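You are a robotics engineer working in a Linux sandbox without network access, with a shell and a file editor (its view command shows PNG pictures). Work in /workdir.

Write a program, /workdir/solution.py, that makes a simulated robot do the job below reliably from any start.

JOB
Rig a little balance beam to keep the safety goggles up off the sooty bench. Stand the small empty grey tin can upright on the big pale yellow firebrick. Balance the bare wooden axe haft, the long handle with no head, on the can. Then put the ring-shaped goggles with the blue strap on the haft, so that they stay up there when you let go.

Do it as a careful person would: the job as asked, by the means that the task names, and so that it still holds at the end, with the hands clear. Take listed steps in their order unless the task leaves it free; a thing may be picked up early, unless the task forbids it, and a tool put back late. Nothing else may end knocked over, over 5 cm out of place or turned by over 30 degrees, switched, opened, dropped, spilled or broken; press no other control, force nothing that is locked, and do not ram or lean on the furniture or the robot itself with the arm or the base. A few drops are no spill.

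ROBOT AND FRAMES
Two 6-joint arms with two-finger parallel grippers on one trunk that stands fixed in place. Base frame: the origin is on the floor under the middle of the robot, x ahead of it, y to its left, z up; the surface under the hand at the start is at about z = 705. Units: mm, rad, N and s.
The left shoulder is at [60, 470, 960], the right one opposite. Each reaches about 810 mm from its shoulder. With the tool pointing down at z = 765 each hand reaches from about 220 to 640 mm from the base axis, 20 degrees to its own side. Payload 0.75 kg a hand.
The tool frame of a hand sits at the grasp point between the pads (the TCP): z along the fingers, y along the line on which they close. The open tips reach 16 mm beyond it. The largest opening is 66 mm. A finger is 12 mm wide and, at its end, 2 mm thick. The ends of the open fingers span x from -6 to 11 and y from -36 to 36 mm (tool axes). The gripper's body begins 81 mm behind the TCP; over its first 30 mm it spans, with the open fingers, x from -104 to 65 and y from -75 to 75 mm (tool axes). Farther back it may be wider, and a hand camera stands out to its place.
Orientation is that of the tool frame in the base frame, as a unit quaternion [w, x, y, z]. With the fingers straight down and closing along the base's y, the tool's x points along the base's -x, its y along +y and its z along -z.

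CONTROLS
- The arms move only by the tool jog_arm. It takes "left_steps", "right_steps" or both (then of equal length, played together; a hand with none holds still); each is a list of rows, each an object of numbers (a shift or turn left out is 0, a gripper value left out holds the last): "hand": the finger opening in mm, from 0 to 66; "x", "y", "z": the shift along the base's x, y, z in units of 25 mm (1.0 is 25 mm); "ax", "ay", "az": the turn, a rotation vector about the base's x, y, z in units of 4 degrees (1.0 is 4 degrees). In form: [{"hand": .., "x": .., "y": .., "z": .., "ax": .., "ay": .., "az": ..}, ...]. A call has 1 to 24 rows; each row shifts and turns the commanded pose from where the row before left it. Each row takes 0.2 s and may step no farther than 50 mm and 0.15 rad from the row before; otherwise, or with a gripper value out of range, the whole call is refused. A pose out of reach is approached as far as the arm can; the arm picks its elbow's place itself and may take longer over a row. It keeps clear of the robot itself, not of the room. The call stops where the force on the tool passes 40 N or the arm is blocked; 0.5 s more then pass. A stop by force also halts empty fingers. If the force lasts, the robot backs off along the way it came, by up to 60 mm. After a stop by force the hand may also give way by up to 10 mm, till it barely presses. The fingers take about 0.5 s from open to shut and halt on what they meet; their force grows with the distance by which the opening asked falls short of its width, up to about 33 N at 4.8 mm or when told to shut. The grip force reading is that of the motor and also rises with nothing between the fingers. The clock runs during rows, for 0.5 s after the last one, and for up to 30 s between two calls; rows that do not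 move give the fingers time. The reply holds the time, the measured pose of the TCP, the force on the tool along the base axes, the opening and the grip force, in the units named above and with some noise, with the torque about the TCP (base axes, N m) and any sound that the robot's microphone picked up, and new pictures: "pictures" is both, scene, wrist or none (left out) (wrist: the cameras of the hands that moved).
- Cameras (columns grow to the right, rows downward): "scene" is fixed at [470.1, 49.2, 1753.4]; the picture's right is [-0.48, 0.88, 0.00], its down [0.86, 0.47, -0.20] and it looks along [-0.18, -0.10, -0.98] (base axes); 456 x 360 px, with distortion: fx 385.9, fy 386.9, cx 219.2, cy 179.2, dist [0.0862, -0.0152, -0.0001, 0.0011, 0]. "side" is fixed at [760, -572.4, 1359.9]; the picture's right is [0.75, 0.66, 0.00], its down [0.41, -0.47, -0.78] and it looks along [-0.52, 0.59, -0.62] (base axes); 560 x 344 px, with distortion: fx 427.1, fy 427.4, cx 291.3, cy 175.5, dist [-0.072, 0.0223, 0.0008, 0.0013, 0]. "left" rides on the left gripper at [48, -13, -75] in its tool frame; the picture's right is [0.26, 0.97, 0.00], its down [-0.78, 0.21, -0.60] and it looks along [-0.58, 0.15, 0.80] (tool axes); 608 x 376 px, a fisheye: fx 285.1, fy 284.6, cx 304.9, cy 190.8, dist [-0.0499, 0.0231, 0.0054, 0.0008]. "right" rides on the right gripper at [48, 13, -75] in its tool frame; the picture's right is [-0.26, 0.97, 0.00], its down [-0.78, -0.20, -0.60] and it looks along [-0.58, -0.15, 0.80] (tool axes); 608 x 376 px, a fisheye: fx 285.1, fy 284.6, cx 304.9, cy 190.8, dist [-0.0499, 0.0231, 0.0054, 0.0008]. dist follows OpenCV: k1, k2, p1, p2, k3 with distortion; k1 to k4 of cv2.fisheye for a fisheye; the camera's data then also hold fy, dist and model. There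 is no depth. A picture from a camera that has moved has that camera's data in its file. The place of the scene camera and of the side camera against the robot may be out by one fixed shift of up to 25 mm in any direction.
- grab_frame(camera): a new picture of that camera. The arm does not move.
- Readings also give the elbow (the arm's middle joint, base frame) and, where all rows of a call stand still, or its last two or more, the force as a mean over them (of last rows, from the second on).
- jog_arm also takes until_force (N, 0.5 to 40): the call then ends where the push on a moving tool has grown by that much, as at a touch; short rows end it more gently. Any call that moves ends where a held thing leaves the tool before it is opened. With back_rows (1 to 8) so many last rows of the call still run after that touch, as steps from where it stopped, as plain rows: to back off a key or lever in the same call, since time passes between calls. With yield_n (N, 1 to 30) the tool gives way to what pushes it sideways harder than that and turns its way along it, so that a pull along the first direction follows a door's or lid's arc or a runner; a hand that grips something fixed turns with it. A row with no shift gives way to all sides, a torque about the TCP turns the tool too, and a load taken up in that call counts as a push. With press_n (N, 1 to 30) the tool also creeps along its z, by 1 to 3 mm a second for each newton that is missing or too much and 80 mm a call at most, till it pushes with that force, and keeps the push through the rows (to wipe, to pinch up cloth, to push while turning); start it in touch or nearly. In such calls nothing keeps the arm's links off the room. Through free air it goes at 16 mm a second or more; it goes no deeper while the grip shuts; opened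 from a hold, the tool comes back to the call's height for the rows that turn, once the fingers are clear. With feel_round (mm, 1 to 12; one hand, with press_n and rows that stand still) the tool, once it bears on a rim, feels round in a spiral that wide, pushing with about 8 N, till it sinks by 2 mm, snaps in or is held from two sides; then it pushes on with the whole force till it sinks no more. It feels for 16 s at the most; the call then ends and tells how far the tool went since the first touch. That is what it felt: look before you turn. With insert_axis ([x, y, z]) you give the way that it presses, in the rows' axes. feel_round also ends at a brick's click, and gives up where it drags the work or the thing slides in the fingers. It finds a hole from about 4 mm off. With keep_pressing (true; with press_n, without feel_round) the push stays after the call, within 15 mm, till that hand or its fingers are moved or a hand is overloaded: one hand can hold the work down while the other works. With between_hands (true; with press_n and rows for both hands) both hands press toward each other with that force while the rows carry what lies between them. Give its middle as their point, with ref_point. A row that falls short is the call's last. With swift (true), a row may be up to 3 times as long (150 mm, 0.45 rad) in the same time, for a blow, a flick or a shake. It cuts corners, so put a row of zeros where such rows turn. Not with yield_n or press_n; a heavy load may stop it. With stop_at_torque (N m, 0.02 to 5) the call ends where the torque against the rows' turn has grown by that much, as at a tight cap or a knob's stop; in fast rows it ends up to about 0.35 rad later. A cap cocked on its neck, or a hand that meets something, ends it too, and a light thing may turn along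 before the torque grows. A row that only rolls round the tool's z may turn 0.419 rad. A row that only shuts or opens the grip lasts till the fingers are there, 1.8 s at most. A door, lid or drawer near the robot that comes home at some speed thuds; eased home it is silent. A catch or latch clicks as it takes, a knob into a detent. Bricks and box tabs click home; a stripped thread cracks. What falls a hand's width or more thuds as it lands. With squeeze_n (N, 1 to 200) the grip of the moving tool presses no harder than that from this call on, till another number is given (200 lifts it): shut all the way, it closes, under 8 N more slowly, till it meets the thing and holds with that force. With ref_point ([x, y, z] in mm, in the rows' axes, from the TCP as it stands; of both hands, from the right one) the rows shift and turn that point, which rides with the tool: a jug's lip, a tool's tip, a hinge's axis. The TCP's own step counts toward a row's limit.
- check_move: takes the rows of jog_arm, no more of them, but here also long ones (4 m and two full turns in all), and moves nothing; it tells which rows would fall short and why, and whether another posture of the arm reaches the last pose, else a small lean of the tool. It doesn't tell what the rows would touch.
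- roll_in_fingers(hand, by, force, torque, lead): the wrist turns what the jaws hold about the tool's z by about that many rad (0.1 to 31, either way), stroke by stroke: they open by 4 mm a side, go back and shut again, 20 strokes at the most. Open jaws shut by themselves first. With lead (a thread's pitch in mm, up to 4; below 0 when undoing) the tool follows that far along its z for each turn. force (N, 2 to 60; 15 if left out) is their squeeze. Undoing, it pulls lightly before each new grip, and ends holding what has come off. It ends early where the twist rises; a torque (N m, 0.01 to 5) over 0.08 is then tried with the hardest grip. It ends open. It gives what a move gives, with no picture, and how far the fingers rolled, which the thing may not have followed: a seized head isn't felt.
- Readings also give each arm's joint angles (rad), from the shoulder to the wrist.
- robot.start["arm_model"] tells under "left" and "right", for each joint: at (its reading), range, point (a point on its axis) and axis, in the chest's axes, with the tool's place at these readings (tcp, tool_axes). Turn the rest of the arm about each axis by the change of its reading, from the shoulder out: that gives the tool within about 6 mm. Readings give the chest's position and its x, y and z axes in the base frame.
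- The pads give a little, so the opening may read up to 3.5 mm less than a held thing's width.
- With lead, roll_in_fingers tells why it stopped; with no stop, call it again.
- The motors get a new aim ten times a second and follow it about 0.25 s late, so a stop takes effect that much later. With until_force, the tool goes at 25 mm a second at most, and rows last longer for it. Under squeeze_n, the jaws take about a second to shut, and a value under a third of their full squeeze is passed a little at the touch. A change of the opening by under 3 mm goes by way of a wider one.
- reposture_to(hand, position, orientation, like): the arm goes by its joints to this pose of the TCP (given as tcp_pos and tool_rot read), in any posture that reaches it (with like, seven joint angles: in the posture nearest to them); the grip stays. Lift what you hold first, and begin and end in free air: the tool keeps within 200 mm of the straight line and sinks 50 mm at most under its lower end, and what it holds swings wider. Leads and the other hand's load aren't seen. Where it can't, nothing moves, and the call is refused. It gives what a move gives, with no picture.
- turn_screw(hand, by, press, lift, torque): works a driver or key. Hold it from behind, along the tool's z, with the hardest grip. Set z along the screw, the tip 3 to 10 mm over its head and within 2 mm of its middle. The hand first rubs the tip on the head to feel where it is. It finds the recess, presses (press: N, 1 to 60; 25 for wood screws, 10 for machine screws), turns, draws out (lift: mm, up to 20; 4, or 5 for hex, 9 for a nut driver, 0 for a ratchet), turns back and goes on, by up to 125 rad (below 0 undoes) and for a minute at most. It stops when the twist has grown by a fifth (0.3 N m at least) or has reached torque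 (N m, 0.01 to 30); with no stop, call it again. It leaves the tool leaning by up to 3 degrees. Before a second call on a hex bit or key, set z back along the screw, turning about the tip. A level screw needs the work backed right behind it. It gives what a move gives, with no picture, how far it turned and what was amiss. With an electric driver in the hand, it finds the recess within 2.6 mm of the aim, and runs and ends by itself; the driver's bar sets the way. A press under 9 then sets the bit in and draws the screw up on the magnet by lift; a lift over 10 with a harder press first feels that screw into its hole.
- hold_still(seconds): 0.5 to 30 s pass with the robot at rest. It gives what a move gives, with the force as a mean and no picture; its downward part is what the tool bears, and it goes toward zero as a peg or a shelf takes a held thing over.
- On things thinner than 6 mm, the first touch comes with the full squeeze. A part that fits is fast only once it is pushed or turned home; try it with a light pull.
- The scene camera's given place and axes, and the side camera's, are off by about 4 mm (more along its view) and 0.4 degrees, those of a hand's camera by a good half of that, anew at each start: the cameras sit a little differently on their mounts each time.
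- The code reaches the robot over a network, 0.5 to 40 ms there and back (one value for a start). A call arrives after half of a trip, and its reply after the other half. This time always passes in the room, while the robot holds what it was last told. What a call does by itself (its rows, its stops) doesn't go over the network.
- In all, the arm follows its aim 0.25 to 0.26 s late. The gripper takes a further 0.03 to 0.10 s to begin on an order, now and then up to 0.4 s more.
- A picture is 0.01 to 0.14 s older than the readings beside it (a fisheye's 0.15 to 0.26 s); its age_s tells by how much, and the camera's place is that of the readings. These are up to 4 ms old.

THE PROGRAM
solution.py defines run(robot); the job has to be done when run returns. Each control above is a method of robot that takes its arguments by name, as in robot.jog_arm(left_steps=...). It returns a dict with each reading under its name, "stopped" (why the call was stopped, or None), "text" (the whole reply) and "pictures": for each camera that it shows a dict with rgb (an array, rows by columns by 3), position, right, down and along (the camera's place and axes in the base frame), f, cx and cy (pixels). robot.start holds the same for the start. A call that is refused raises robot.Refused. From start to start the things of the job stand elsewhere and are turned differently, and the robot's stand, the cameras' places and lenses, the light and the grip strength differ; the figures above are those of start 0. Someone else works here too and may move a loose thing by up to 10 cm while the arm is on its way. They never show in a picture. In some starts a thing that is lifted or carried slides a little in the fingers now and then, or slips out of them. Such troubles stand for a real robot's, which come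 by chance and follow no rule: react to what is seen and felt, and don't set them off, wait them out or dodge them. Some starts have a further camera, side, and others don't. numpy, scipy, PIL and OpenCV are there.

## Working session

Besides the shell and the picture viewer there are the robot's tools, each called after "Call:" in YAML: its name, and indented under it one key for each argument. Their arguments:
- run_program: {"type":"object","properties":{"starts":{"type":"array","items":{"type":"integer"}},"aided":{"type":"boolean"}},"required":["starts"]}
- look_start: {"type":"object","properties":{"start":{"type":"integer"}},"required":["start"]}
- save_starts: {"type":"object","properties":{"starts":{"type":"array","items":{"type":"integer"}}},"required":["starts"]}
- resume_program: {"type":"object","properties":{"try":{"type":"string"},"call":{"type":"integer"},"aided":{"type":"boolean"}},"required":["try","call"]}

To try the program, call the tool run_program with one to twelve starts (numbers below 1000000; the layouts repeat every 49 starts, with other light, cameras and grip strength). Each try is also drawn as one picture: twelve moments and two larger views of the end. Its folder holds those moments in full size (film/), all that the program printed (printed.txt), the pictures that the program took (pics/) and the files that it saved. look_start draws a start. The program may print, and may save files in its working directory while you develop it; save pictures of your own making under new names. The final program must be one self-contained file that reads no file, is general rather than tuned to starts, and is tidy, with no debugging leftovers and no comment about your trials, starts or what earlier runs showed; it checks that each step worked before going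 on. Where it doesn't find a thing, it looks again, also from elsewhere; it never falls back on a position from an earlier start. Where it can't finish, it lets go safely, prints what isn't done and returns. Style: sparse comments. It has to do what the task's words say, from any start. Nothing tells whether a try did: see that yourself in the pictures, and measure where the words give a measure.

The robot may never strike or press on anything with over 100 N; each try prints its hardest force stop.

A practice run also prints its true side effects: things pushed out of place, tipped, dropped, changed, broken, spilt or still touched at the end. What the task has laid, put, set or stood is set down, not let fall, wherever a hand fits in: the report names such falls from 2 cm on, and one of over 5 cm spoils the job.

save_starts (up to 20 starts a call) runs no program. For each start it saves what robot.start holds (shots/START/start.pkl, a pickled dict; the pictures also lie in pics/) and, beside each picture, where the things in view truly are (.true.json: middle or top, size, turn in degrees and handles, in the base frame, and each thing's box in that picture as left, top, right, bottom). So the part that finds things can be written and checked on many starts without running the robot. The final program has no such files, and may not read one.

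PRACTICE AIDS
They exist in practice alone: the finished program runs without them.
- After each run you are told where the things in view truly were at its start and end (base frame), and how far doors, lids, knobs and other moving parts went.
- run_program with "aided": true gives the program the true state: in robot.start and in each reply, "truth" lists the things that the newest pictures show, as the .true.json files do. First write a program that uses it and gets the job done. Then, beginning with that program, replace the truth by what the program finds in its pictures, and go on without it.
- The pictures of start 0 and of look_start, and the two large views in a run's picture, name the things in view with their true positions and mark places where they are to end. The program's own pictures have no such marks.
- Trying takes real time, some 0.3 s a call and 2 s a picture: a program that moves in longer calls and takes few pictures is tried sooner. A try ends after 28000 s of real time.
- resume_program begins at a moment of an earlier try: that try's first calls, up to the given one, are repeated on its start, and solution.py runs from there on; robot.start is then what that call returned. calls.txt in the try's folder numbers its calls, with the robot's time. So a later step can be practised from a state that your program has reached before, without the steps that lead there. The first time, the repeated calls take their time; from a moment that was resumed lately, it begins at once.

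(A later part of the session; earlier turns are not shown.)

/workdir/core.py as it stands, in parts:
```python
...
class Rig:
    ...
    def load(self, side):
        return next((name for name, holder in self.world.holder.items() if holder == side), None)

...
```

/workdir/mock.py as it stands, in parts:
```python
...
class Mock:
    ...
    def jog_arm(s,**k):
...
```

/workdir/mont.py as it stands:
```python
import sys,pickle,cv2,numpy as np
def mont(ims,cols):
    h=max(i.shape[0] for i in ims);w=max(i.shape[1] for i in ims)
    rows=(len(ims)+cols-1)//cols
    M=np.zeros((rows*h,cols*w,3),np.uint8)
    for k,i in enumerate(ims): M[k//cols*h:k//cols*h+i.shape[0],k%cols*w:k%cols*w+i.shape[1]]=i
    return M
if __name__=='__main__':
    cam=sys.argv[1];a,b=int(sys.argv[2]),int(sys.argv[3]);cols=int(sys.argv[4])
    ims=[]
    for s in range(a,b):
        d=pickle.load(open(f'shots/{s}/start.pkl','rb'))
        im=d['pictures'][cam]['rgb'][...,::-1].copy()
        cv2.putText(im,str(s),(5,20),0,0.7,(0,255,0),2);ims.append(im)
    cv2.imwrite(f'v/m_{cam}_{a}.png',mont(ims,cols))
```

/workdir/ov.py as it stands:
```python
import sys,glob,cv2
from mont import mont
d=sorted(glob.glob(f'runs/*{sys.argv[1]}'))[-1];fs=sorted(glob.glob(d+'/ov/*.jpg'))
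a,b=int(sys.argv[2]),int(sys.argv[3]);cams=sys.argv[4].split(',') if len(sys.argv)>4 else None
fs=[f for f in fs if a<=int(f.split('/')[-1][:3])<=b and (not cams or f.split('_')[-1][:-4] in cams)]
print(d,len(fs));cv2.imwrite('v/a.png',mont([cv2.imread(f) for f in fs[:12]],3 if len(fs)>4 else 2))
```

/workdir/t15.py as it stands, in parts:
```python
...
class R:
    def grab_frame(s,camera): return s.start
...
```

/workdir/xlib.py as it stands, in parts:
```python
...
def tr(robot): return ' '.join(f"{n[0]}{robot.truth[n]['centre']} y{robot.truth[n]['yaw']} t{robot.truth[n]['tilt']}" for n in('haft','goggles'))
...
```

```bash
cd /workdir; awk '/SIT/{f=1} f{print} /== find goggles/{if(f)exit}' runs/018_start47/out.txt | cut -c1-170 | sed 's/ play.*//'; python3 ov.py start47 334 349
```

```text
SIT False roll -8.9 notch [-38.4   1.1  22.7] true tilt 12
340 == let_go left
340 == fingers left 66 5
       width 65.9
342 l n7 to [524  79 983] miss [-1.   1.  -5.4] [0.4 0.2 0.1] F[ 3 -2 -8] w65.9
343 l n4 to [ 525   78 1029] miss [-0.1  1.1 -3.4] [ 0.4  0.  -0.2] F[-12  16  -8] w65.9
344   right b80:1.00 c94:1.00 h205:0.76 g171:0.02 MISSING ['goggles']  b[10 -3 -1] c[10 -3  0]t0/0 h[ 7 -6  5]t0/5 g[ 654 -359  899]t11/1
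345   left  b0:0.00 c15:1.00 h79:0.94 g102:0.04 MISSING ['goggles']  b[10 -3 -1] c[10 -3  0]t0/0 h[ 6 -6  5]t0/5 g[ 654 -359  899]t11/1
345 == survey
346 l n17 to [ 300  480 1080] miss [ -0.4  -5.  -13.8] [ 1.1  0.4 -1. ] F[ 9 -1  1] w65.9
347 r n18 to [ 300 -480 1080] miss [ -0.6   2.5 -19.9] [ 1.9  0.6 -1.1] F[ 2  1 -8] w66.0
348   scene b70:0.99 c22:0.97 h204:0.79 g192:0.00 MISSING ['goggles']  b[ 9 -5 -1] c[10 -3  0]t0/0 h[ 8 -5  4]t0/5 g[ 654 -358  899]t11/1
349   side  b95:0.97 c54:1.00 h156:0.67 g184:0.01 MISSING ['goggles']  b[10 -5 -1] c[10 -4  0]t0/0 h[ 8 -5  4]t0/5 g[ 654 -359  899]t11/1
350   left  b14:1.00 c1:0.02 h0:0.00 g0:0.00   b[10 -5 -1] c[10 -4  0]t0/0 h[ 8 -5  4]t0/5 g[ 654 -359  899]t11/1
351   right b0:0.00 c0:0.00 h0:0.00 g0:0.00   b[10 -5 -1] c[10 -4  0]t0/0 h[ 8 -5  4]t0/5 g[ 654 -359  899]t11/1
351 == find goggles
runs/018_start47 10
```

View /workdir/v/a.png

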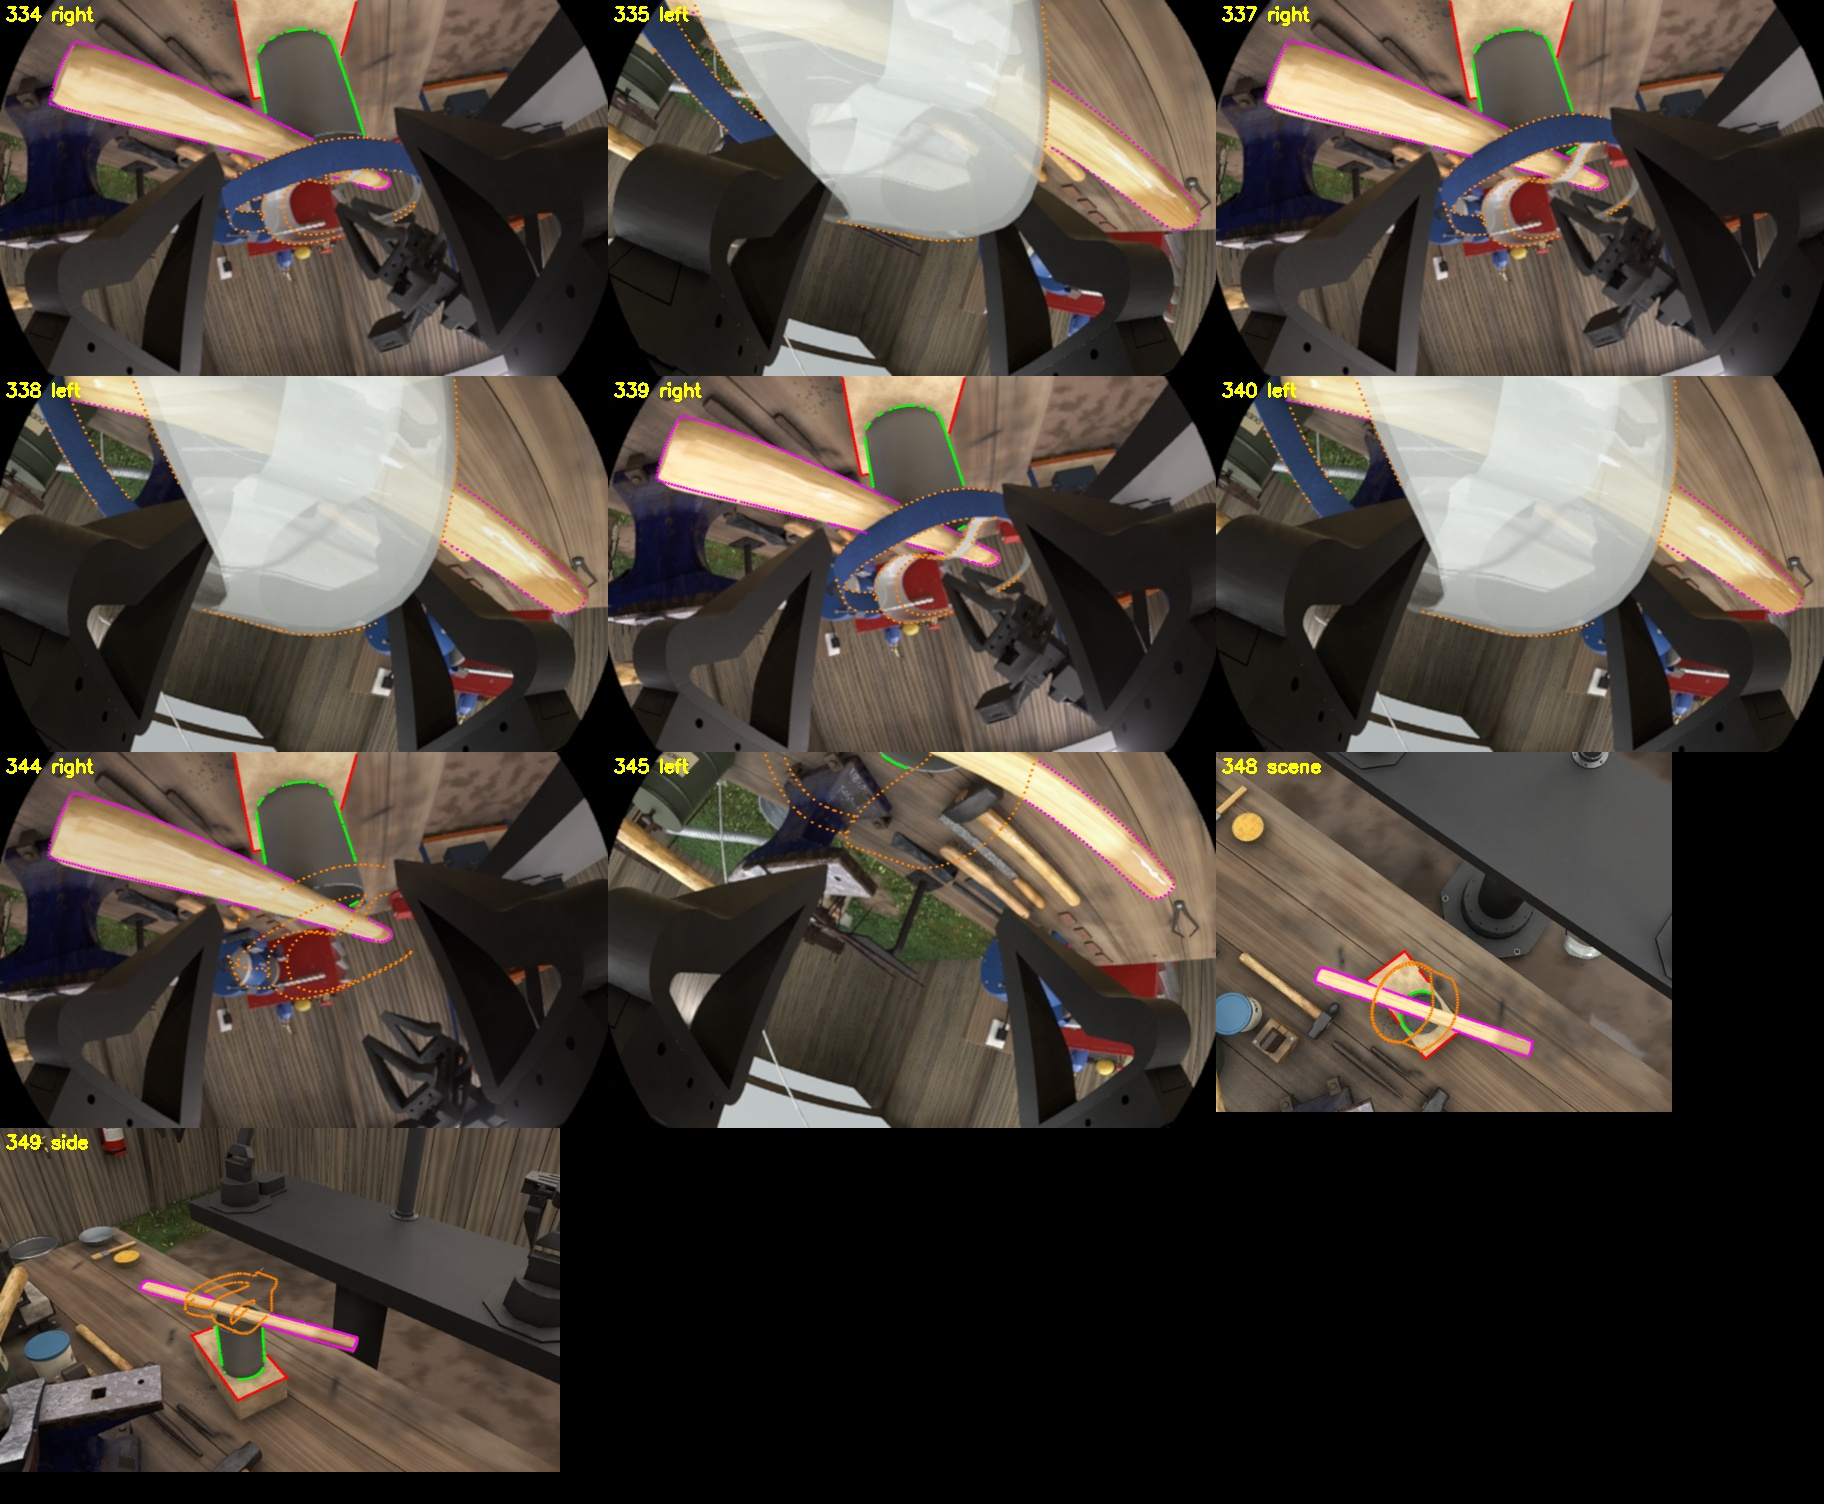

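```bash
cd /workdir; cp solution.py /tmp/sol_dev.py; cat > solution.py <<'E'
import sys; sys.path.insert(0,'/workdir')
from xlib import *
@wrapper
def run(robot):
    def show(t):
        robot.grab_frame(camera='side');robot.grab_frame(camera='right');print('>',t,tr(robot))
    show('start');robot.hold_still(seconds=3);show('3s')
    for w in (60,63,66):
        robot.jog_arm(left_steps=[{'hand':w},{},{},{}]);show(f'w{w}')
    robot.hold_still(seconds=5);show('5s')
    for i in range(8):
        robot.jog_arm(left_steps=[{'x':-16/25/8,'y':-3/25/8,'z':37/25/8},{}]);show(f'up{i}')
    robot.hold_still(seconds=10);show('10s')
E
python3 - <<'E'
import json,glob
S={}
for f in glob.glob('/workdir/shots/*/pics/*scene.true.json')+glob.glob('/workdir/shots/*/*scene.true.json'):
    d=json.load(open(f));d=d if isinstance(d,list) else d.get('things',d)
    for t in d:
        if any(k in t['name'] for k in('haft','goggles','water can','firebrick')): S.setdefault(t['name'],set()).add(str(t.get('size')))
print(S)
E
```

```text
{'tin water can': {'[90.0, 90.0, 120.0]'}, 'yellow firebrick': {'[230.0, 114.0, 64.0]'}, 'hickory axe haft': {'[460.0, 35.0, 23.0]'}, 'safety goggles': {'[164.0, 159.0, 76.0]'}}
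```

Call:
resume_program:
  try: "runs/018_start47"
  call: 340
  aided: true

```text
refused: try: one of 017_start47, 018_start6, 018_start43, 018_start11, 018_start16, 018_start8, 018_start18, 018_start17, 018_start2, 018_start15, 018_start5, 018_start10
```

```bash
cd /workdir; wc -l src/*.py; cat src/a_geom.py src/b_pic.py
```

```text
  249 src/a_geom.py
  131 src/b_pic.py
   81 src/c_arm.py
  262 src/d_world.py
  193 src/e_rig.py
  171 src/f_plan.py
  255 src/g_job.py
 1342 total
"""Stand the can on the firebrick, balance the axe haft on it and set the goggles on the haft.

The things are found by fitting their outlines to the pictures. The same fit calibrates the
arms and cameras as the job goes on. Units: mm and rad, base frame.
"""
import collections
import functools
import itertools
import math

import cv2
import numpy as np
from scipy.interpolate import CubicSpline
from scipy.spatial import cKDTree
from scipy.spatial.transform import Rotation

BENCH = 705.0
TOOL_ROW = 630.0
BRICK = np.array([230.0, 114.0, 64.0])
CAN_RADIUS, CAN_HEIGHT = 45.0, 120.0
HAFT_HALF, HAFT_HEIGHT = 230.0, 22.0
YELLOW, GREY, WHITE, BLUE = range(4)
SIDES = {'left': 1, 'right': -1}
UP = np.array([0.0, 0.0, 1.0])
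DEG = np.pi / 180


class Trouble(Exception):
    """A step did not work out."""


# ---------------------------------------------------------------- geometry

def rot(v):
    return cv2.Rodrigues(np.asarray(v, float))[0]


def rotvec(R):
    return Rotation.from_matrix(R).as_rotvec()


def wrap(a):
    return (a + np.pi) % (2 * np.pi) - np.pi


def flat(angle):
    return np.array([np.cos(angle), np.sin(angle), 0.0])


def bearing(v):
    return np.arctan2(v[1], v[0])


def lever(p):
    """Takes a twist about p to the same twist about the origin."""
    M = np.eye(6)
    M[:3, 3:] = np.cross(np.eye(3), p)
    return M


class Pose:
    def __init__(self, p=(0, 0, 0), R=np.eye(3)):
        self.p, self.R = np.array(p, float), np.array(R, float)

    def __matmul__(self, other):
        return Pose(self(other.p), self.R @ other.R)

    def __call__(self, points):
        return np.asarray(points, float) @ self.R.T + self.p

    def inv(self):
        return Pose(-self.p @ self.R, self.R.T)

    def shifted(self, d):
        return Pose(self.p + d, self.R)

    def nudged(self, twist):
        return Pose(self.p + twist[:3], rot(twist[3:]) @ self.R)

    def twist_to(self, other):
        return np.r_[other.p - self.p, rotvec(other.R @ self.R.T)]

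    def tilt(self):
        return np.arccos(np.clip(self.R[2, 2], -1, 1))

    def yaw(self):
        return bearing(self.R[:, 0])


def level(p, yaw=0.0):
    return Pose(p, rot(yaw * UP))


def hand_pose(p, heading, lean):
    """Fingers down and leaning toward the heading; they close level, across it."""
    return Pose(p, rot(heading * UP) @ rot([0, -lean, 0]) @ np.diag([-1.0, 1.0, -1.0]))


def heading_of(hand):
    return bearing(hand.R[:, 1]) - np.pi / 2


def pick(image, uv):
    i = np.rint(uv).astype(int)
    return image[np.clip(i[..., 1], 0, image.shape[0] - 1), np.clip(i[..., 0], 0, image.shape[1] - 1)]


def sample(image, uv):
    uv = uv.astype(np.float32)
    return cv2.remap(image, uv[..., 0], uv[..., 1], cv2.INTER_LINEAR, borderMode=cv2.BORDER_REPLICATE)


def sigmoid(x):
    return 1 / (1 + np.exp(-np.clip(x, -30, 30)))


# ---------------------------------------------------------------- shapes

class Mesh:
    """Quads from (grid of points, colour, closed) parts."""

    def __init__(self, *parts):
        points, faces, colours = [], [], []
        for grid, colour, closed in parts:
            index = np.arange(grid[..., 0].size).reshape(grid.shape[:2]) + sum(map(len, points))
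            if closed:
                index = np.c_[index, index[:, 0]]
            quads = np.dstack([index[:-1, :-1], index[1:, :-1], index[1:, 1:], index[:-1, 1:]]).reshape(-1, 4)
            points.append(grid.reshape(-1, 3))
            faces.append(quads)
            colours += [colour] * len(quads)
        self.points, self.faces, self.colours = np.vstack(points), np.vstack(faces), np.array(colours)
        beside = {}
        for i, face in enumerate(self.faces):
            for ends in zip(face, np.roll(face, 1)):
                beside.setdefault(tuple(sorted(ends)), []).append(i)
        self.edges = np.array(list(beside))
        self.beside = np.array([(f[0], f[-1]) for f in beside.values()])
        quads = self.points[self.faces]
        self.middles = quads.mean(1)
        self.normals = np.cross(quads[:, 2] - quads[:, 0], quads[:, 3] - quads[:, 1])

    def depth(self, picture, pose):
        """Distance per pixel; the pose is in the camera's frame."""
        image = np.full(picture.blind.shape, np.inf, np.float32)
        uv = np.rint(picture.project(pose(self.points)) * 16).astype(np.int32)
        middles = pose(self.middles)
        far = np.linalg.norm(middles, axis=1)
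        for i in np.argsort(-far):
            if middles[i, 2] > 0:
                cv2.fillConvexPoly(image, uv[self.faces[i]], float(far[i]), shift=4)
        return image

    def outline(self, picture, pose):
        """Points on the outline, their outward directions in the picture, and their colours."""
        uv = picture.project(pose(self.points))
        cover = np.zeros(2 * np.array(picture.blind.shape), np.uint8)
        for quad in np.rint((2 * uv + 0.5) * 16).astype(np.int32)[self.faces[pose(self.middles)[:, 2] > 0]]:
            cv2.fillConvexPoly(cover, quad, 1, shift=4)
        front = np.sum(self.normals * (pose.inv().p - self.middles), 1) > 0
        a, b = self.beside.T
        edge = np.flatnonzero((a == b) | (front[a] != front[b]))
        run = uv[self.edges[edge, 1]] - uv[self.edges[edge, 0]]
        length = np.hypot(*run.T) + 1e-9
        ends = np.cumsum(length)
        at = np.arange(0, ends[-1], np.clip(ends[-1] / 250, 2, 6))
        j = np.searchsorted(ends, at)
        edge, part = edge[j], ((ends[j] - at) / length[j])[:, None]
        X = self.points[self.edges[edge, 0]] * part + self.points[self.edges[edge, 1]] * (1 - part)
        u, n = picture.project(pose(X)), (run[j] / length[j, None])[:, ::-1] * [1, -1]
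        ahead, behind = pick(cover, 2 * (u + 1.2 * n) + 0.5), pick(cover, 2 * (u - 1.2 * n) + 0.5)
        inward = np.sum((picture.project(pose(0.99 * X + 0.01 * self.middles[a[edge]])) - u) * n, 1) > 0
        n[np.where(ahead == behind, inward, ahead > behind)] *= -1
        keep = (ahead + behind < 2) & (pose(X)[:, 2] > 0)
        return X[keep], n[keep], self.colours[a[edge]][keep]


def circle(count):
    a = np.linspace(0, 2 * np.pi, count, endpoint=False)
    return np.c_[np.cos(a), np.sin(a)]


def stack(ring, layers):
    return np.array([np.c_[ring * scale, np.full(len(ring), z)] for scale, z in layers])


def brick_mesh(whole):
    corners = np.array([[1, 1], [-1, 1], [-1, -1], [1, -1], [1, 1]]) * BRICK[:2] / 2
    ring = np.vstack([np.linspace(a, b, 8, endpoint=False) for a, b in zip(corners, corners[1:])])
    top = [(scale, BRICK[2]) for scale in (1, 0.75, 0.5, 0.25, 0.001)]
    return Mesh((stack(ring, [(1, 0), (1, 21), (1, 42)] * whole + top), YELLOW, True))


def can_mesh():
    wall = [(1, z) for z in np.linspace(0, CAN_HEIGHT, 7)]
    return Mesh((stack(CAN_RADIUS * circle(40), [(0.001, 0), *wall, (0.5, CAN_HEIGHT), (0.001, CAN_HEIGHT)]), GREY, True))


def haft_mesh():
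    x = np.r_[-HAFT_HALF, np.linspace(-HAFT_HALF, HAFT_HALF, 24), HAFT_HALF]
    width = np.interp(np.abs(x), [40, 120, 190, 215, 230], [15.2, 16, 17.3, 17.2, 15.5])
    height = np.interp(np.abs(x), [120, 230], [10.6, 9.3])
    width[[0, -1]] = height[[0, -1]] = 0.01
    ring = circle(20)
    return Mesh((np.array([np.c_[np.full(20, a), w * ring[:, 0], 11.3 + h * ring[:, 1]]
                           for a, w, h in zip(x, width, height)]), YELLOW, True))


def goggles_mesh():
    """The frame lies toward -y, its nose notch down; the strap sinks toward +y."""
    half = np.array([(0, 75.2), (24.5, 74.8), (49, 72), (66.5, 64.3), (75, 50), (75, 33.5), (69.5, 16.5),
                     (56, 5.5), (40.5, 3.4), (27, 11), (14.5, 18.8), (0, 22.3)])
    loop = np.vstack([half, half[-2::-1] * [-1, 1]])
    x, z = CubicSpline(np.arange(len(loop)), loop, bc_type='periodic')(np.arange(0, len(loop) - 1, 0.5)).T
    frame = np.array([np.c_[x, 0.0056 * x * x + y, z] for y in (-80.3, -59.8, -39.3)])
    half = np.array([(76.5, -6.2, 27), (80.8, 18.4, 22), (75.7, 41.4, 14.8), (58.2, 62, 6.2), (32.4, 74.3, 1), (0, 77.8, 0)])
    arc = np.vstack([half, half[-2::-1] * [-1, 1, 1]])
    arc = CubicSpline(np.arange(len(arc)), arc)(np.linspace(0, len(arc) - 1, 31))
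    return Mesh((frame, WHITE, True), (np.array([arc, arc + 20.3 * UP]), BLUE, False))


SOLIDS = {'brick': brick_mesh(True), 'can': can_mesh(), 'haft': haft_mesh(), 'goggles': goggles_mesh()}
# The brick's shaded sides look like the bench, so only its top is traced.
TRACED = dict(SOLIDS, brick=brick_mesh(False))
THINGS = list(SOLIDS)


def finger_sections(width):
    """Corners of each finger's cross sections from tip to root, in tool axes."""
    sections = [(16, (-4, 10), 3), (-25, (-10, 16), 23), (-45, (-14, 24), 42), (-81, (-22, 27), 44)]
    return np.array([[[(x, side * (width / 2 + y), z) for x in xs for y in (0, thick)]
                      for z, xs, thick in sections] for side in (-1, 1)], float)


def finger_points(width, count=6):
    sections = finger_sections(width)
    return np.linspace(sections[:, :-1], sections[:, 1:], count, axis=2)


BODY_POINTS = np.array([*itertools.product((-34, 0, 34), np.linspace(-75, 75, 9), (-81, -111)),
                        *itertools.product(np.linspace(-104, 65, 9), (-30, 0, 30), (-81, -111))])
BALL = np.array([np.divide(v, np.linalg.norm(v)) for v in itertools.product((-1, 0, 1), repeat=3) if any(v)])


@functools.lru_cache(None)
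def hand_points(width):
    return np.vstack([finger_points(width).reshape(-1, 3), BODY_POINTS])


# ---------------------------------------------------------------- pictures

class Picture:
    """One picture with its lens, its blind parts and how well each pixel fits each colour."""

    def __init__(self, name, data, arm=None, bench_colour=None):
        self.name, self.rgb = name, np.asarray(data['rgb'], np.float32)
        axes = np.array([data['right'], data['down'], data['along']], float).T
        self.given = Pose(data['position'], Rotation.from_matrix(axes).as_matrix())
        self.focal = np.array([data['f'], data.get('fy', data['f'])], float)
        self.centre = np.array([data['cx'], data['cy']], float)
        self.fisheye = data.get('model') == 'fisheye'
        self.dist = np.r_[data.get('dist', []), np.zeros(5)]
        self.blind = np.ones(self.rgb.shape[:2], np.uint8)
        self.blind[2:-2, 2:-2] = 0
        if arm:
            self.hide_fingers(arm)
        log = np.log(cv2.GaussianBlur(self.rgb, (0, 0), 0.6) + 12)
        self.bench_colour = self.find_bench_colour(log) if bench_colour is None else bench_colour
        if self.bench_colour is not None:
            log = log - self.bench_colour
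        r, g, b = np.moveaxis(log, -1, 0)
        light, cool, green = g, b - r, g - (r + b) / 2
        self.tones = np.dstack([light, 1.6 * cool, 3 * green])
        pale = sigmoid((cool - 0.17) / 0.05)
        self.chance = np.dstack([sigmoid((light + 4 * green - 0.45) / 0.12) * sigmoid((0.33 - cool) / 0.06),
                                 pale * sigmoid((0.7 - cool) / 0.08) * sigmoid((0.5 - light) / 0.1),
                                 pale * sigmoid((0.7 - cool) / 0.08) * sigmoid((light - 0.05) / 0.12),
                                 sigmoid((cool - 0.5) / 0.12)]).astype(np.float32)

    def project(self, P):
        """Pixels of points given in the camera's frame."""
        k, r = self.dist, np.hypot(P[..., 0], P[..., 1]) + 1e-9
        if self.fisheye:
            t = np.minimum(np.arctan2(r, P[..., 2]), 1.6)
            s = t * t
            xy = P[..., :2] * (t * (1 + s * (k[0] + s * (k[1] + s * (k[2] + s * k[3])))) / r)[..., None]
        else:
            z = np.maximum(P[..., 2], r / 1.5)
            x, y = P[..., 0] / z, P[..., 1] / z
            s = x * x + y * y
            g = 1 + s * (k[0] + s * (k[1] + s * k[4]))
            xy = np.stack([x * g + 2 * k[2] * x * y + k[3] * (s + 2 * x * x),
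                           y * g + k[2] * (s + 2 * y * y) + 2 * k[3] * x * y], -1)
        return xy * self.focal + self.centre

    def hide_fingers(self, arm):
        to_camera = self.given.inv() @ arm.read
        fingers = finger_points(arm.width, 9)
        fingers[:, 1:, :, 1::2, 1] *= np.linspace(1, 1.5, 18).reshape(2, 9, 1)
        cover = np.zeros_like(self.blind)
        for piece in fingers.reshape(6, -1, 3):
            cv2.fillConvexPoly(cover, cv2.convexHull(self.project(to_camera(piece)).astype(np.int32)), 1)
        rows, columns = np.indices(cover.shape)
        cover[np.hypot(columns - self.centre[0], rows - self.centre[1]) > 1.07 * self.focal[0]] = 1
        self.blind |= cv2.dilate(cover, np.ones((9, 9), np.uint8))

    def find_bench_colour(self, log):
        spots = np.array(list(itertools.product(range(320, 620, 10), range(-600, 600, 10), [BENCH])))
        uv = self.project(self.given.inv()(spots))
        colours = pick(log, uv[pick(self.blind, uv) == 0])
        if len(colours) < 300:
            return None
        warmth = colours[:, 0] - colours[:, 2]
        return np.median(colours[warmth >= np.percentile(warmth, 35)], 0)

    def edges(self, uv, normals, colours, reach):
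        """Along each normal: how far off the thing's edge lies, and how sure that is."""
        steps = np.arange(-np.ceil(reach.max()) - 3, np.ceil(reach.max()) + 3.1, 0.5)
        line, rows = uv[:, None] + steps[:, None] * normals[:, None], np.arange(len(uv))
        tones, rgb, blind = sample(self.tones, line), sample(self.rgb, line), pick(self.blind, line)
        chance = sample(self.chance, line)[rows, :, colours]
        jump = np.linalg.norm(tones[:, 8:-4] - tones[:, 4:-8], axis=2)
        inside = (chance[:, :-12] + chance[:, 2:-10] + chance[:, 4:-8]) / 3
        inside = np.where(colours[:, None] == BLUE, np.maximum(inside, chance[:, 4:-8]), inside)
        outside = (chance[:, 12:] + chance[:, 10:-2] + chance[:, 8:-4]) / 3
        score = jump / (jump + 0.25) * (0.1 + inside) * (1.1 - outside) * (1 - (blind[:, :-12] | blind[:, 12:]))
        steps = steps[6:-6]
        score *= np.abs(steps) <= reach[:, None]
        best = np.argmax(score * np.exp(-0.5 * (steps / reach[:, None]) ** 2), 1)
        slope = np.linalg.norm(rgb[:, 8:-4] - rgb[:, 4:-8], axis=2)
        near = np.abs(np.arange(len(steps)) - best[:, None]) <= 2
        j = np.clip(np.argmax(slope * near, 1), 1, len(steps) - 2)
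        a, b, c = slope[rows, j - 1], slope[rows, j], slope[rows, j + 1]
        fine = np.clip(0.25 * (c - a) / np.maximum(2 * b - a - c, 1e-3), -0.5, 0.5)
        return steps[j] + fine, np.clip(3 * score[rows, best] - 0.25, 0, 1)

    def candidates(self, camera, name, rest, count=4):
        """Likely poses on the bench of a thing that lies like `rest`."""
        cell, pad = 4.0, 66
        xs, ys = np.arange(220, 680, cell), np.arange(-680, 680, cell)
        gx, gy = np.meshgrid(xs[0] + cell * np.arange(-pad, len(xs) + pad),
                             ys[0] + cell * np.arange(-pad, len(ys) + pad), indexing='ij')
        to_camera, planes = camera.inv(), {}

        def plane(colour, z, inside):
            key = colour, 16 * round(z / 16), inside
            if key not in planes:
                uv = self.project(to_camera(np.dstack([gx, gy, np.full_like(gx, rest.p[2] + key[1])])))
                chance = sample(np.ascontiguousarray(self.chance[..., colour]), uv)
                if colour == BLUE:
                    chance = cv2.dilate(chance, np.ones((3, 3), np.uint8))
                planes[key] = (chance - 0.5 if inside else -0.7 * chance) * (1 - pick(self.blind, uv))
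            return planes[key]

        mesh = TRACED[name]
        some = np.linspace(0, len(mesh.middles) - 1, 47).astype(int)
        middles = mesh.middles @ rest.R.T
        marks = [(middles[i], mesh.colours[i], True) for i in some]
        body = (mesh.points @ rest.R.T)
        hull = cv2.convexHull(np.float32((body[:, None, :2] + 16 * circle(12)).reshape(-1, 2)))[:, 0]
        hull = np.vstack([hull, hull[:1]])
        run = np.r_[0, np.cumsum(np.hypot(*np.diff(hull, axis=0).T))]
        for at in np.linspace(0, run[-1], 47, endpoint=False):
            marks.append((np.array([*(np.interp(at, run, h) for h in hull.T), middles[:, 2].mean()]), mesh.colours[0], False))
        yaws = np.arange(0, 360 if name == 'goggles' else 180, 3 if name == 'haft' else 10) * DEG
        scores = np.zeros((len(yaws), len(xs), len(ys)), np.float32)
        for score, yaw in zip(scores, yaws):
            turn = rot(yaw * UP)
            for X, colour, inside in marks:
                i, j = np.rint((turn @ X)[:2] / cell).astype(int) + pad
                score += plane(colour, X[2], inside)[i:i + len(xs), j:j + len(ys)]
        best, found = scores.max(0), []
        while len(found) < count and best.max() > 0:
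            i, j = np.unravel_index(best.argmax(), best.shape)
            found.append(Pose([xs[i], ys[j], rest.p[2]], rot(yaws[scores[:, i, j].argmax()] * UP) @ rest.R))
            near = found[-1].inv()(np.dstack([gx, gy, np.full_like(gx, rest.p[2])])[pad:-pad, pad:-pad])
            best[np.linalg.norm(near / [5 if name == 'haft' else 1, 1, 1], axis=2) < 45] = 0
        return found
```

```bash
cd /workdir; cat src/c_arm.py src/d_world.py
```

```text
# ---------------------------------------------------------------- arms

class Arm:
    """Kinematics and latest readings of one arm."""
    JOINTS = [0, 1, 3, 4, 5, 6]
    PLAY = np.array([6, 20, 8, 8, 6, 8]) / 1000

    def __init__(self, side, start):
        model = {key: np.array(value) for key, value in start['arm_model'][side].items()}
        chest = Pose(start['chest position'], np.array(start['chest axes']).T)
        self.side, self.sign = side, SIDES[side]
        self.zero, self.limits = model['at'][self.JOINTS], model['range'][self.JOINTS]
        self.pivots, self.axes = chest(model['point'][self.JOINTS]), model['axis'][self.JOINTS] @ chest.R.T
        self.axes /= np.linalg.norm(self.axes, axis=1, keepdims=True)
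        self.tip = Pose(chest(model['tcp']), Rotation.from_matrix(chest.R @ model['tool_axes'].T).as_matrix())
        self.shoulder = self.pivots[1]
        self.upper, self.fore, self.hand = np.linalg.norm(np.diff([*self.pivots[[1, 2, 4]], self.tip.p], axis=0), axis=1)
        self.lead, self.play = np.zeros(6), self.PLAY
        self.take(start)

    def take(self, reply):
        w, x, y, z = reply[self.side + '_tool_rot']
        self.read = Pose(reply[self.side + '_tcp_pos'], Rotation.from_quat([x, y, z, w]).as_matrix())
        self.q = self.solve(self.read, np.array(reply[self.side + '_joint angles'])[self.JOINTS])[0]
        self.width = float(reply[self.side + '_grip_width'])
        self.force = np.array(reply[self.side + '_contact_force'])

    def learn_play(self, meant, moved):
        """Friction lets each joint trail its aim by some play, which shows in small corrections."""
        way = np.sign(meant) * (np.abs(meant) > 0.002) * (np.abs(self.lead) >= self.play)
        change = np.clip(0.4 * way * (meant - moved), -0.3 * self.play, 0.003)
        self.play = np.clip(self.play + change, self.PLAY / 3, self.PLAY * 2)
        self.lead = np.where(way, way * self.play, np.clip(self.lead + meant - moved, -self.play, self.play))

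    def chain(self, q):
        """The tool's pose, the joints' places and the Jacobian at the TCP."""
        link, pivots, axes = Pose(), [], []
        for pivot, axis, angle in zip(self.pivots, self.axes, q - self.zero):
            pivots.append(link(pivot))
            axes.append(link.R @ axis)
            turn = rot(axis * angle)
            link = link @ Pose(pivot - turn @ pivot, turn)
        tool, pivots, axes = link @ self.tip, np.array(pivots), np.array(axes)
        return tool, pivots, np.vstack([np.cross(axes, tool.p - pivots).T, axes.T])

    def solve(self, goal, q):
        """Joint angles for a pose, from a guess, and how far they miss it."""
        scale = np.repeat([1.0, 200.0], 3)
        for _ in range(30):
            tool, _, J = self.chain(q)
            miss, J = tool.twist_to(goal) * scale, J * scale[:, None]
            if np.linalg.norm(miss) < 0.02:
                break
            step = np.linalg.solve(J.T @ J + 25 * np.eye(6), J.T @ miss)
            q = q + step * min(1, 0.3 / np.abs(step).max())
        return q, np.linalg.norm(miss)

    def posture(self, hand):
        """The span from shoulder to wrist, and the forearm's axes."""
        span = hand.p - self.hand * hand.R[:, 2] - self.shoulder
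        far, out = math.hypot(*span), math.atan2(span[1], span[0])
        fold = min(1, (self.fore ** 2 + far ** 2 - self.upper ** 2) / (2 * self.fore * far))
        pitch = math.acos(span[2] / far) + math.acos(max(fold, -1))
        a, b, c, d = math.cos(out), math.sin(out), math.cos(pitch), math.sin(pitch)
        return span, np.array([[a * c, -b, a * d], [b * c, a, b * d], [-d, 0, c]])

    def room(self, hand):
        """The least margin, about in mm, to full stretch and to awkward wrist postures."""
        span, forearm = self.posture(hand)
        far, (x, y, z) = math.hypot(*span), (forearm.T @ hand.R).tolist()
        swivel, bend, roll = math.atan2(y[2], x[2]), math.atan2(math.hypot(x[2], y[2]), z[2]), math.atan2(z[1], -z[0])
        return min(self.upper + self.fore - far, 2 * (far - 230),
                   400 * min(bend - 0.17, 2.1 - bend, 2.1 - abs(swivel), 2.9 - abs(roll)))

    def points(self, hand, width):
        """Points on the hand, wrist and forearm."""
        span, forearm = self.posture(hand)
        links = np.vstack([hand(np.outer([-135, -165], UP)), self.shoulder + span - np.outer(range(0, 250, 40), forearm[:, 2])])
        return np.vstack([hand(hand_points(round(width))), (links[:, None] + 40 * BALL).reshape(-1, 3)])


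# ---------------------------------------------------------------- what is known

def spread(shift, turn):
    return np.r_[np.broadcast_to(shift, 3), np.broadcast_to(turn, 3) * DEG]


def apart(name, a, b):
    """How far a thing's points lie apart in two poses, on average."""
    return np.linalg.norm(a(SOLIDS[name].points) - b(SOLIDS[name].points), axis=1).mean()


class World:
    """A Kalman filter over the errors of arms and cameras and the poses of the things."""
    SLACK = spread(1.5, 0.15)

    def __init__(self, arms):
        self.arms, self.base, self.holder = arms, {}, {}
        names = [(side, part) for side in SIDES for part in ('joints', 'slack', 'mount')] + ['scene', 'side', 'bloom'] + THINGS
        self.at = {name: slice(6 * i, 6 * i + 6) for i, name in enumerate(names)}
        self.x, self.P = np.zeros(6 * len(names)), np.eye(6 * len(names))
        for side, arm in arms.items():
            self.forget((side, 'slack'), self.SLACK)
            self.forget((side, 'mount'), spread(2.2, 0.25))
            # The joint errors turn the hand by degrees but shift its tip by millimetres only.
            J, i = arm.chain(arm.q)[2][:3] / 5, self.at[side, 'joints']
            self.P[i, i] = np.linalg.inv(np.diag((np.array([1.2, 1.5, 2, 3, 3, 3]) * DEG) ** -2.0) + J.T @ J)
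        for camera in ('scene', 'side'):
            self.forget(camera, spread(14, 0.45))
        self.postures = {side: arm.read for side, arm in arms.items()}
        self.random = np.random.default_rng(0)

    def forget(self, key, deviation):
        i = self.at[key]
        self.x[i] = self.P[i] = self.P[:, i] = 0
        self.loosen(key, deviation)

    def loosen(self, key, deviation):
        i, ways = self.at[key], np.diag(deviation)
        if key == 'haft':
            # Its roll hardly shows in a picture, and neither the bench nor the pads let it roll.
            axis = self.base[key].R[:, 0]
            ways[3:] -= 0.93 * np.outer(axis, axis) @ ways[3:]
        self.P[i, i] += ways @ ways.T

    def state(self):
        return self.x.copy(), self.P.copy(), dict(self.base), dict(self.holder)

    def restore(self, state):
        self.x, self.P, self.base, self.holder = (part.copy() for part in state)

    def put(self, name, pose, deviation, holder=None):
        """Start a thing's estimate anew; a held thing is kept in the frame of its hand."""
        self.holder[name] = holder
        self.base[name] = self.hand(holder).inv() @ pose if holder else pose
        self.forget(name, deviation)

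    def lose(self, name):
        self.base.pop(name, None)
        self.holder[name] = None

    def arms_moved(self):
        for side, arm in self.arms.items():
            twist, i = self.postures[side].twist_to(arm.read), self.at[side, 'slack']
            keep = np.exp(-np.linalg.norm(twist * np.repeat([1, 200], 3)) / 200)
            self.x[i] *= keep
            self.P[i] *= keep
            self.P[:, i] *= keep
            self.loosen((side, 'slack'), self.SLACK * np.sqrt(1 - keep ** 2))
            self.postures[side] = arm.read

    def hand(self, side, effect=False):
        """The hand's true pose and, if asked, how the state moves it."""
        arm = self.arms[side]
        tool, _, J = arm.chain(arm.q + self.x[self.at[side, 'joints']])
        tool = tool.nudged(self.x[self.at[side, 'slack']])
        if not effect:
            return tool
        A = np.zeros((6, len(self.x)))
        A[:, self.at[side, 'joints']], A[:, self.at[side, 'slack']] = lever(tool.p) @ J, lever(tool.p)
        return tool, A

    def joints_for(self, side, pose, guess):
        """The joint readings at which the hand is truly at this pose."""
        errors = self.x[self.at[side, 'joints']]
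        return self.arms[side].solve(pose.nudged(-self.x[self.at[side, 'slack']]), guess + errors)[0] - errors

    def carried(self, key, local, side):
        parent, A = self.hand(side, True) if side else (Pose(), np.zeros((6, len(self.x))))
        pose = parent @ local.nudged(self.x[self.at[key]])
        A[:, self.at[key]] = lever(pose.p) @ np.kron(np.eye(2), parent.R)
        return pose, A

    def thing(self, name):
        return self.carried(name, self.base[name], self.holder[name])

    def pose(self, name):
        return self.thing(name)[0]

    def camera(self, picture):
        if picture.name in SIDES:
            return self.carried((picture.name, 'mount'), self.arms[picture.name].read.inv() @ picture.given, picture.name)
        return self.carried(picture.name, picture.given, None)

    def arm_depth(self, picture):
        """Distance per pixel to the arms."""
        image, to_camera = np.full(picture.blind.shape, np.inf, np.float32), self.camera(picture)[0].inv()
        for side, arm in self.arms.items():
            if side == picture.name:
                continue
            hand, pivots = self.hand(side), arm.chain(arm.q)[1]
            links = np.linspace(pivots[[1, 2, 4]], [*pivots[[2, 4]], hand([0, 0, -125])], 8).reshape(-1, 1, 3)
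            pieces = list(links + 42 * np.array(list(itertools.product((-1, 0, 1), repeat=3))) / 1.2)
            pieces += [hand(BODY_POINTS * [1.15, 1, 1]), *hand(finger_points(arm.width)).reshape(6, -1, 3)]
            for piece in sorted(map(to_camera, pieces), key=lambda P: -np.linalg.norm(P.mean(0))):
                if piece[:, 2].min() > 10:
                    cv2.fillConvexPoly(image, cv2.convexHull(picture.project(piece).astype(np.int32)),
                                       float(np.linalg.norm(piece.mean(0))))
        return image

    def fronts(self, picture, names):
        """For each thing, the distance per pixel to whatever may hide it."""
        to_camera, arms = self.camera(picture)[0].inv(), self.arm_depth(picture)
        depths = {name: SOLIDS[name].depth(picture, to_camera @ self.pose(name)) for name in self.base}
        return {name: cv2.erode(np.min([arms - 30] + [d for other, d in depths.items() if other != name], 0),
                                np.ones((5, 5), np.uint8)) for name in names}

    def trace(self, picture, names, fronts):
        """The visible outline points, and how each moves in the picture with the state."""
        camera, camera_effect = self.camera(picture)
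        to_camera, parts = camera.inv(), []
        for k, name in enumerate(names):
            pose, effect = self.thing(name)
            X, normals, colours = TRACED[name].outline(picture, to_camera @ pose)
            seen = np.full(len(X), True)
            if name == 'brick' and picture.name in SIDES:
                # From low down, a lit side can be taken for the top.
                eye = pose.inv()(camera.p)[:2] * np.sign(X[:, :2])
                seen = np.all(np.minimum(eye, np.abs(X[:, :2])) < BRICK[:2] / 2 - 0.1, 1)
            X = pose(X)
            uv = picture.project(to_camera(X))
            seen &= (pick(picture.blind, uv) == 0) & (np.linalg.norm(X - camera.p, axis=1) < pick(fronts[name], uv) + 4)
            X, uv = X[seen], uv[seen]
            G = np.stack([picture.project(to_camera(X + 0.01 * e)) - uv for e in np.eye(3)], -1) / 0.01
            D = np.concatenate([G, np.cross(X[:, None], G)], -1) @ (effect - camera_effect)
            D[np.arange(len(X)), :, self.at['bloom'].start + colours[seen]] = normals[seen]
            uv = uv + normals[seen] * self.x[self.at['bloom']][colours[seen], None]
            # Near the camera, errors of the shapes count for more than those of the picture.
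            blur = np.hypot(1, 0.45 * picture.focal[0] / np.linalg.norm(X - camera.p, axis=1))
            parts.append((uv, normals[seen], colours[seen], D, blur, np.full(len(X), k)))
        return [np.concatenate(part) for part in zip(*parts)]

    def rough_match(self, picture, uv, normals, colours, D):
        """A random search along the ways in which the outlines are least certain."""
        some = np.linspace(0, len(uv) - 1, min(len(uv), 200)).astype(int)
        uv, normals, colours, D = uv[some], normals[some], colours[some], D[some]
        _, sizes, ways = np.linalg.svd(D.reshape(2 * len(uv), -1), full_matrices=False)
        ways = ways[sizes > 1.5 * np.sqrt(len(uv))][:6]
        if not len(ways):
            return np.zeros(D.shape[-1])
        D, index = D @ ways.T, np.arange(len(uv))
        tries = 1.2 * self.random.normal(size=(1500, len(ways)))
        tries[0] = 0
        for gap, jitter in ((5, 0.3), (4, 0.15), (3, 0.08), (2.5, 0.04), (2.5, 0)):
            moved = uv + np.einsum('nij,tj->tni', D, tries)
            inner = np.where(colours == BLUE, 1.0, gap)[:, None] * normals
            score = (pick(picture.chance, moved - inner) - pick(picture.chance, moved + gap * normals))[:, index, colours]
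            score = np.sum(score * (1 - pick(picture.blind, moved + gap * normals)), 1) - 0.01 * len(uv) * np.sum(tries ** 2, 1)
            best = tries[np.argsort(-score)[:15]]
            tries = np.vstack([best, np.repeat(best, 25, 0) + jitter * self.random.normal(size=(375, len(ways)))])
        return best[0] @ ways

    def fit(self, picture, names):
        """Update on the outlines of these things. Gives each one's points in view and the share borne out."""
        self.forget('bloom', np.full(6, 0.4))
        result = {name: (0, 0.0) for name in names}
        if not names or picture.bench_colour is None:
            return result
        prior, root = self.x.copy(), np.linalg.cholesky(self.P + 1e-12 * np.eye(len(self.x)))
        fronts = self.fronts(picture, names)
        uv, normals, colours, D, _, _ = self.trace(picture, names, fronts)
        if len(uv) < 12:
            return result
        z = self.rough_match(picture, uv, normals, colours, D @ root)
        for reach in (9, 6, 4, 3, 3):
            self.x = prior + root @ z
            if reach in (9, 4):
                fronts = self.fronts(picture, names)
            uv, normals, colours, D, blur, owner = self.trace(picture, names, fronts)
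            if len(uv) < 12:
                self.x = prior
                return result
            off, sure = picture.edges(uv, normals, colours, reach * blur)
            J = np.einsum('ni,nij->nj', normals, D) @ root
            aim = off + J @ z
            for _ in range(4):
                weight = sure / (1 + ((aim - J @ z) / (reach * blur / 4)) ** 2) / (1.5 * blur) ** 2
                H = np.eye(len(z)) + J.T @ (weight[:, None] * J)
                z = np.linalg.solve(H, J.T @ (weight * aim))
        self.x, self.P = prior + root @ z, root @ np.linalg.solve(H, root.T)
        good = (np.abs(aim - J @ z) < 1.5 * blur) * np.minimum(1, 2 * sure)
        return {name: (int(np.sum(owner == k)), float(good[owner == k].mean()) if np.any(owner == k) else 0.0)
                for k, name in enumerate(names)}

    def refit(self, picture, name, names, before, result):
        """Try whether the picture is better explained if a thing has been moved or has slid in the fingers."""
        steady, (count, share) = self.state(), result[name]
        self.restore(before)
        pose = self.pose(name)
        self.loosen(name, spread(8, 9) if self.holder[name] else spread([40, 40, 0.5], [0.3, 0.3, 12]))
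        jolted, again = self.state(), self.fit(picture, names)
        shift = apart(name, pose, self.pose(name))
        if again[name][1] > max(share, 0.6) and np.prod(again[name]) > count * share + max(12, 0.1 * count) and shift > 6:
            return jolted, again
        self.restore(steady)
        return before, result

    def decides(self, picture, name):
        """Whether this camera sees a thing well enough to overrule what is known of it."""
        if self.holder[name] or picture.name not in SIDES:
            return self.holder[name] in (None, picture.name)
        return name != 'brick' and np.linalg.norm(self.pose(name).p - picture.given.p) < 300

    def observe(self, picture):
        """Update on all known things. Gives those that are seen and those that are missing from their place."""
        names, missing, before = [name for name in THINGS if name in self.base], [], self.state()
        result = self.fit(picture, names)
        for name in sorted(names, key=lambda name: result[name][1]):
            if self.decides(picture, name) and result[name][0] >= 30 and result[name][1] < (0.86 if name == 'haft' else 0.65):
                before, result = self.refit(picture, name, names, before, result)
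        while True:
            weak = [name for name in names if result[name][0] and result[name][1] < 0.35]
            if not weak:
                return [name for name in names if result[name][0] >= 25], missing
            worst = min(weak, key=lambda name: result[name][1])
            names.remove(worst)
            if result[worst][0] >= 40:
                missing.append(worst)
            self.restore(before)
            result = self.fit(picture, names)

    def search(self, pictures, name, rests, doubt):
        """Look for a thing all over the bench; what one picture suggests, the others must bear out."""
        pictures = [picture for picture in pictures if picture.bench_colour is not None]
        before, found = self.state(), []
        for picture, rest in itertools.product(pictures, rests):
            if len(rests) == 1 and any(score > 8 for score, _ in found):
                break
            for pose in picture.candidates(self.camera(picture)[0], name, rest):
                if all(score < 5 or apart(name, pose, other) > 20 for score, other in found):
                    self.put(name, pose, doubt)
                    count, share = self.fit(picture, [name])[name]
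                    if count >= 40 and share > 0.5:
                        views = [(count, share)] + [self.fit(other, [name])[name] for other in pictures if other is not picture]
                        score = sum(np.sqrt(count) * (share - 0.55) for count, share in views)
                        found.append((score - 4 * sigmoid((pose.p[0] - TOOL_ROW) / 10), self.pose(name)))
                    self.restore(before)
        score, pose = max(found, key=lambda option: option[0], default=(0, None))
        if score > 0.5:
            self.put(name, pose, doubt * np.repeat([0.6, 0.4], 3))
        return score > 0.5
```

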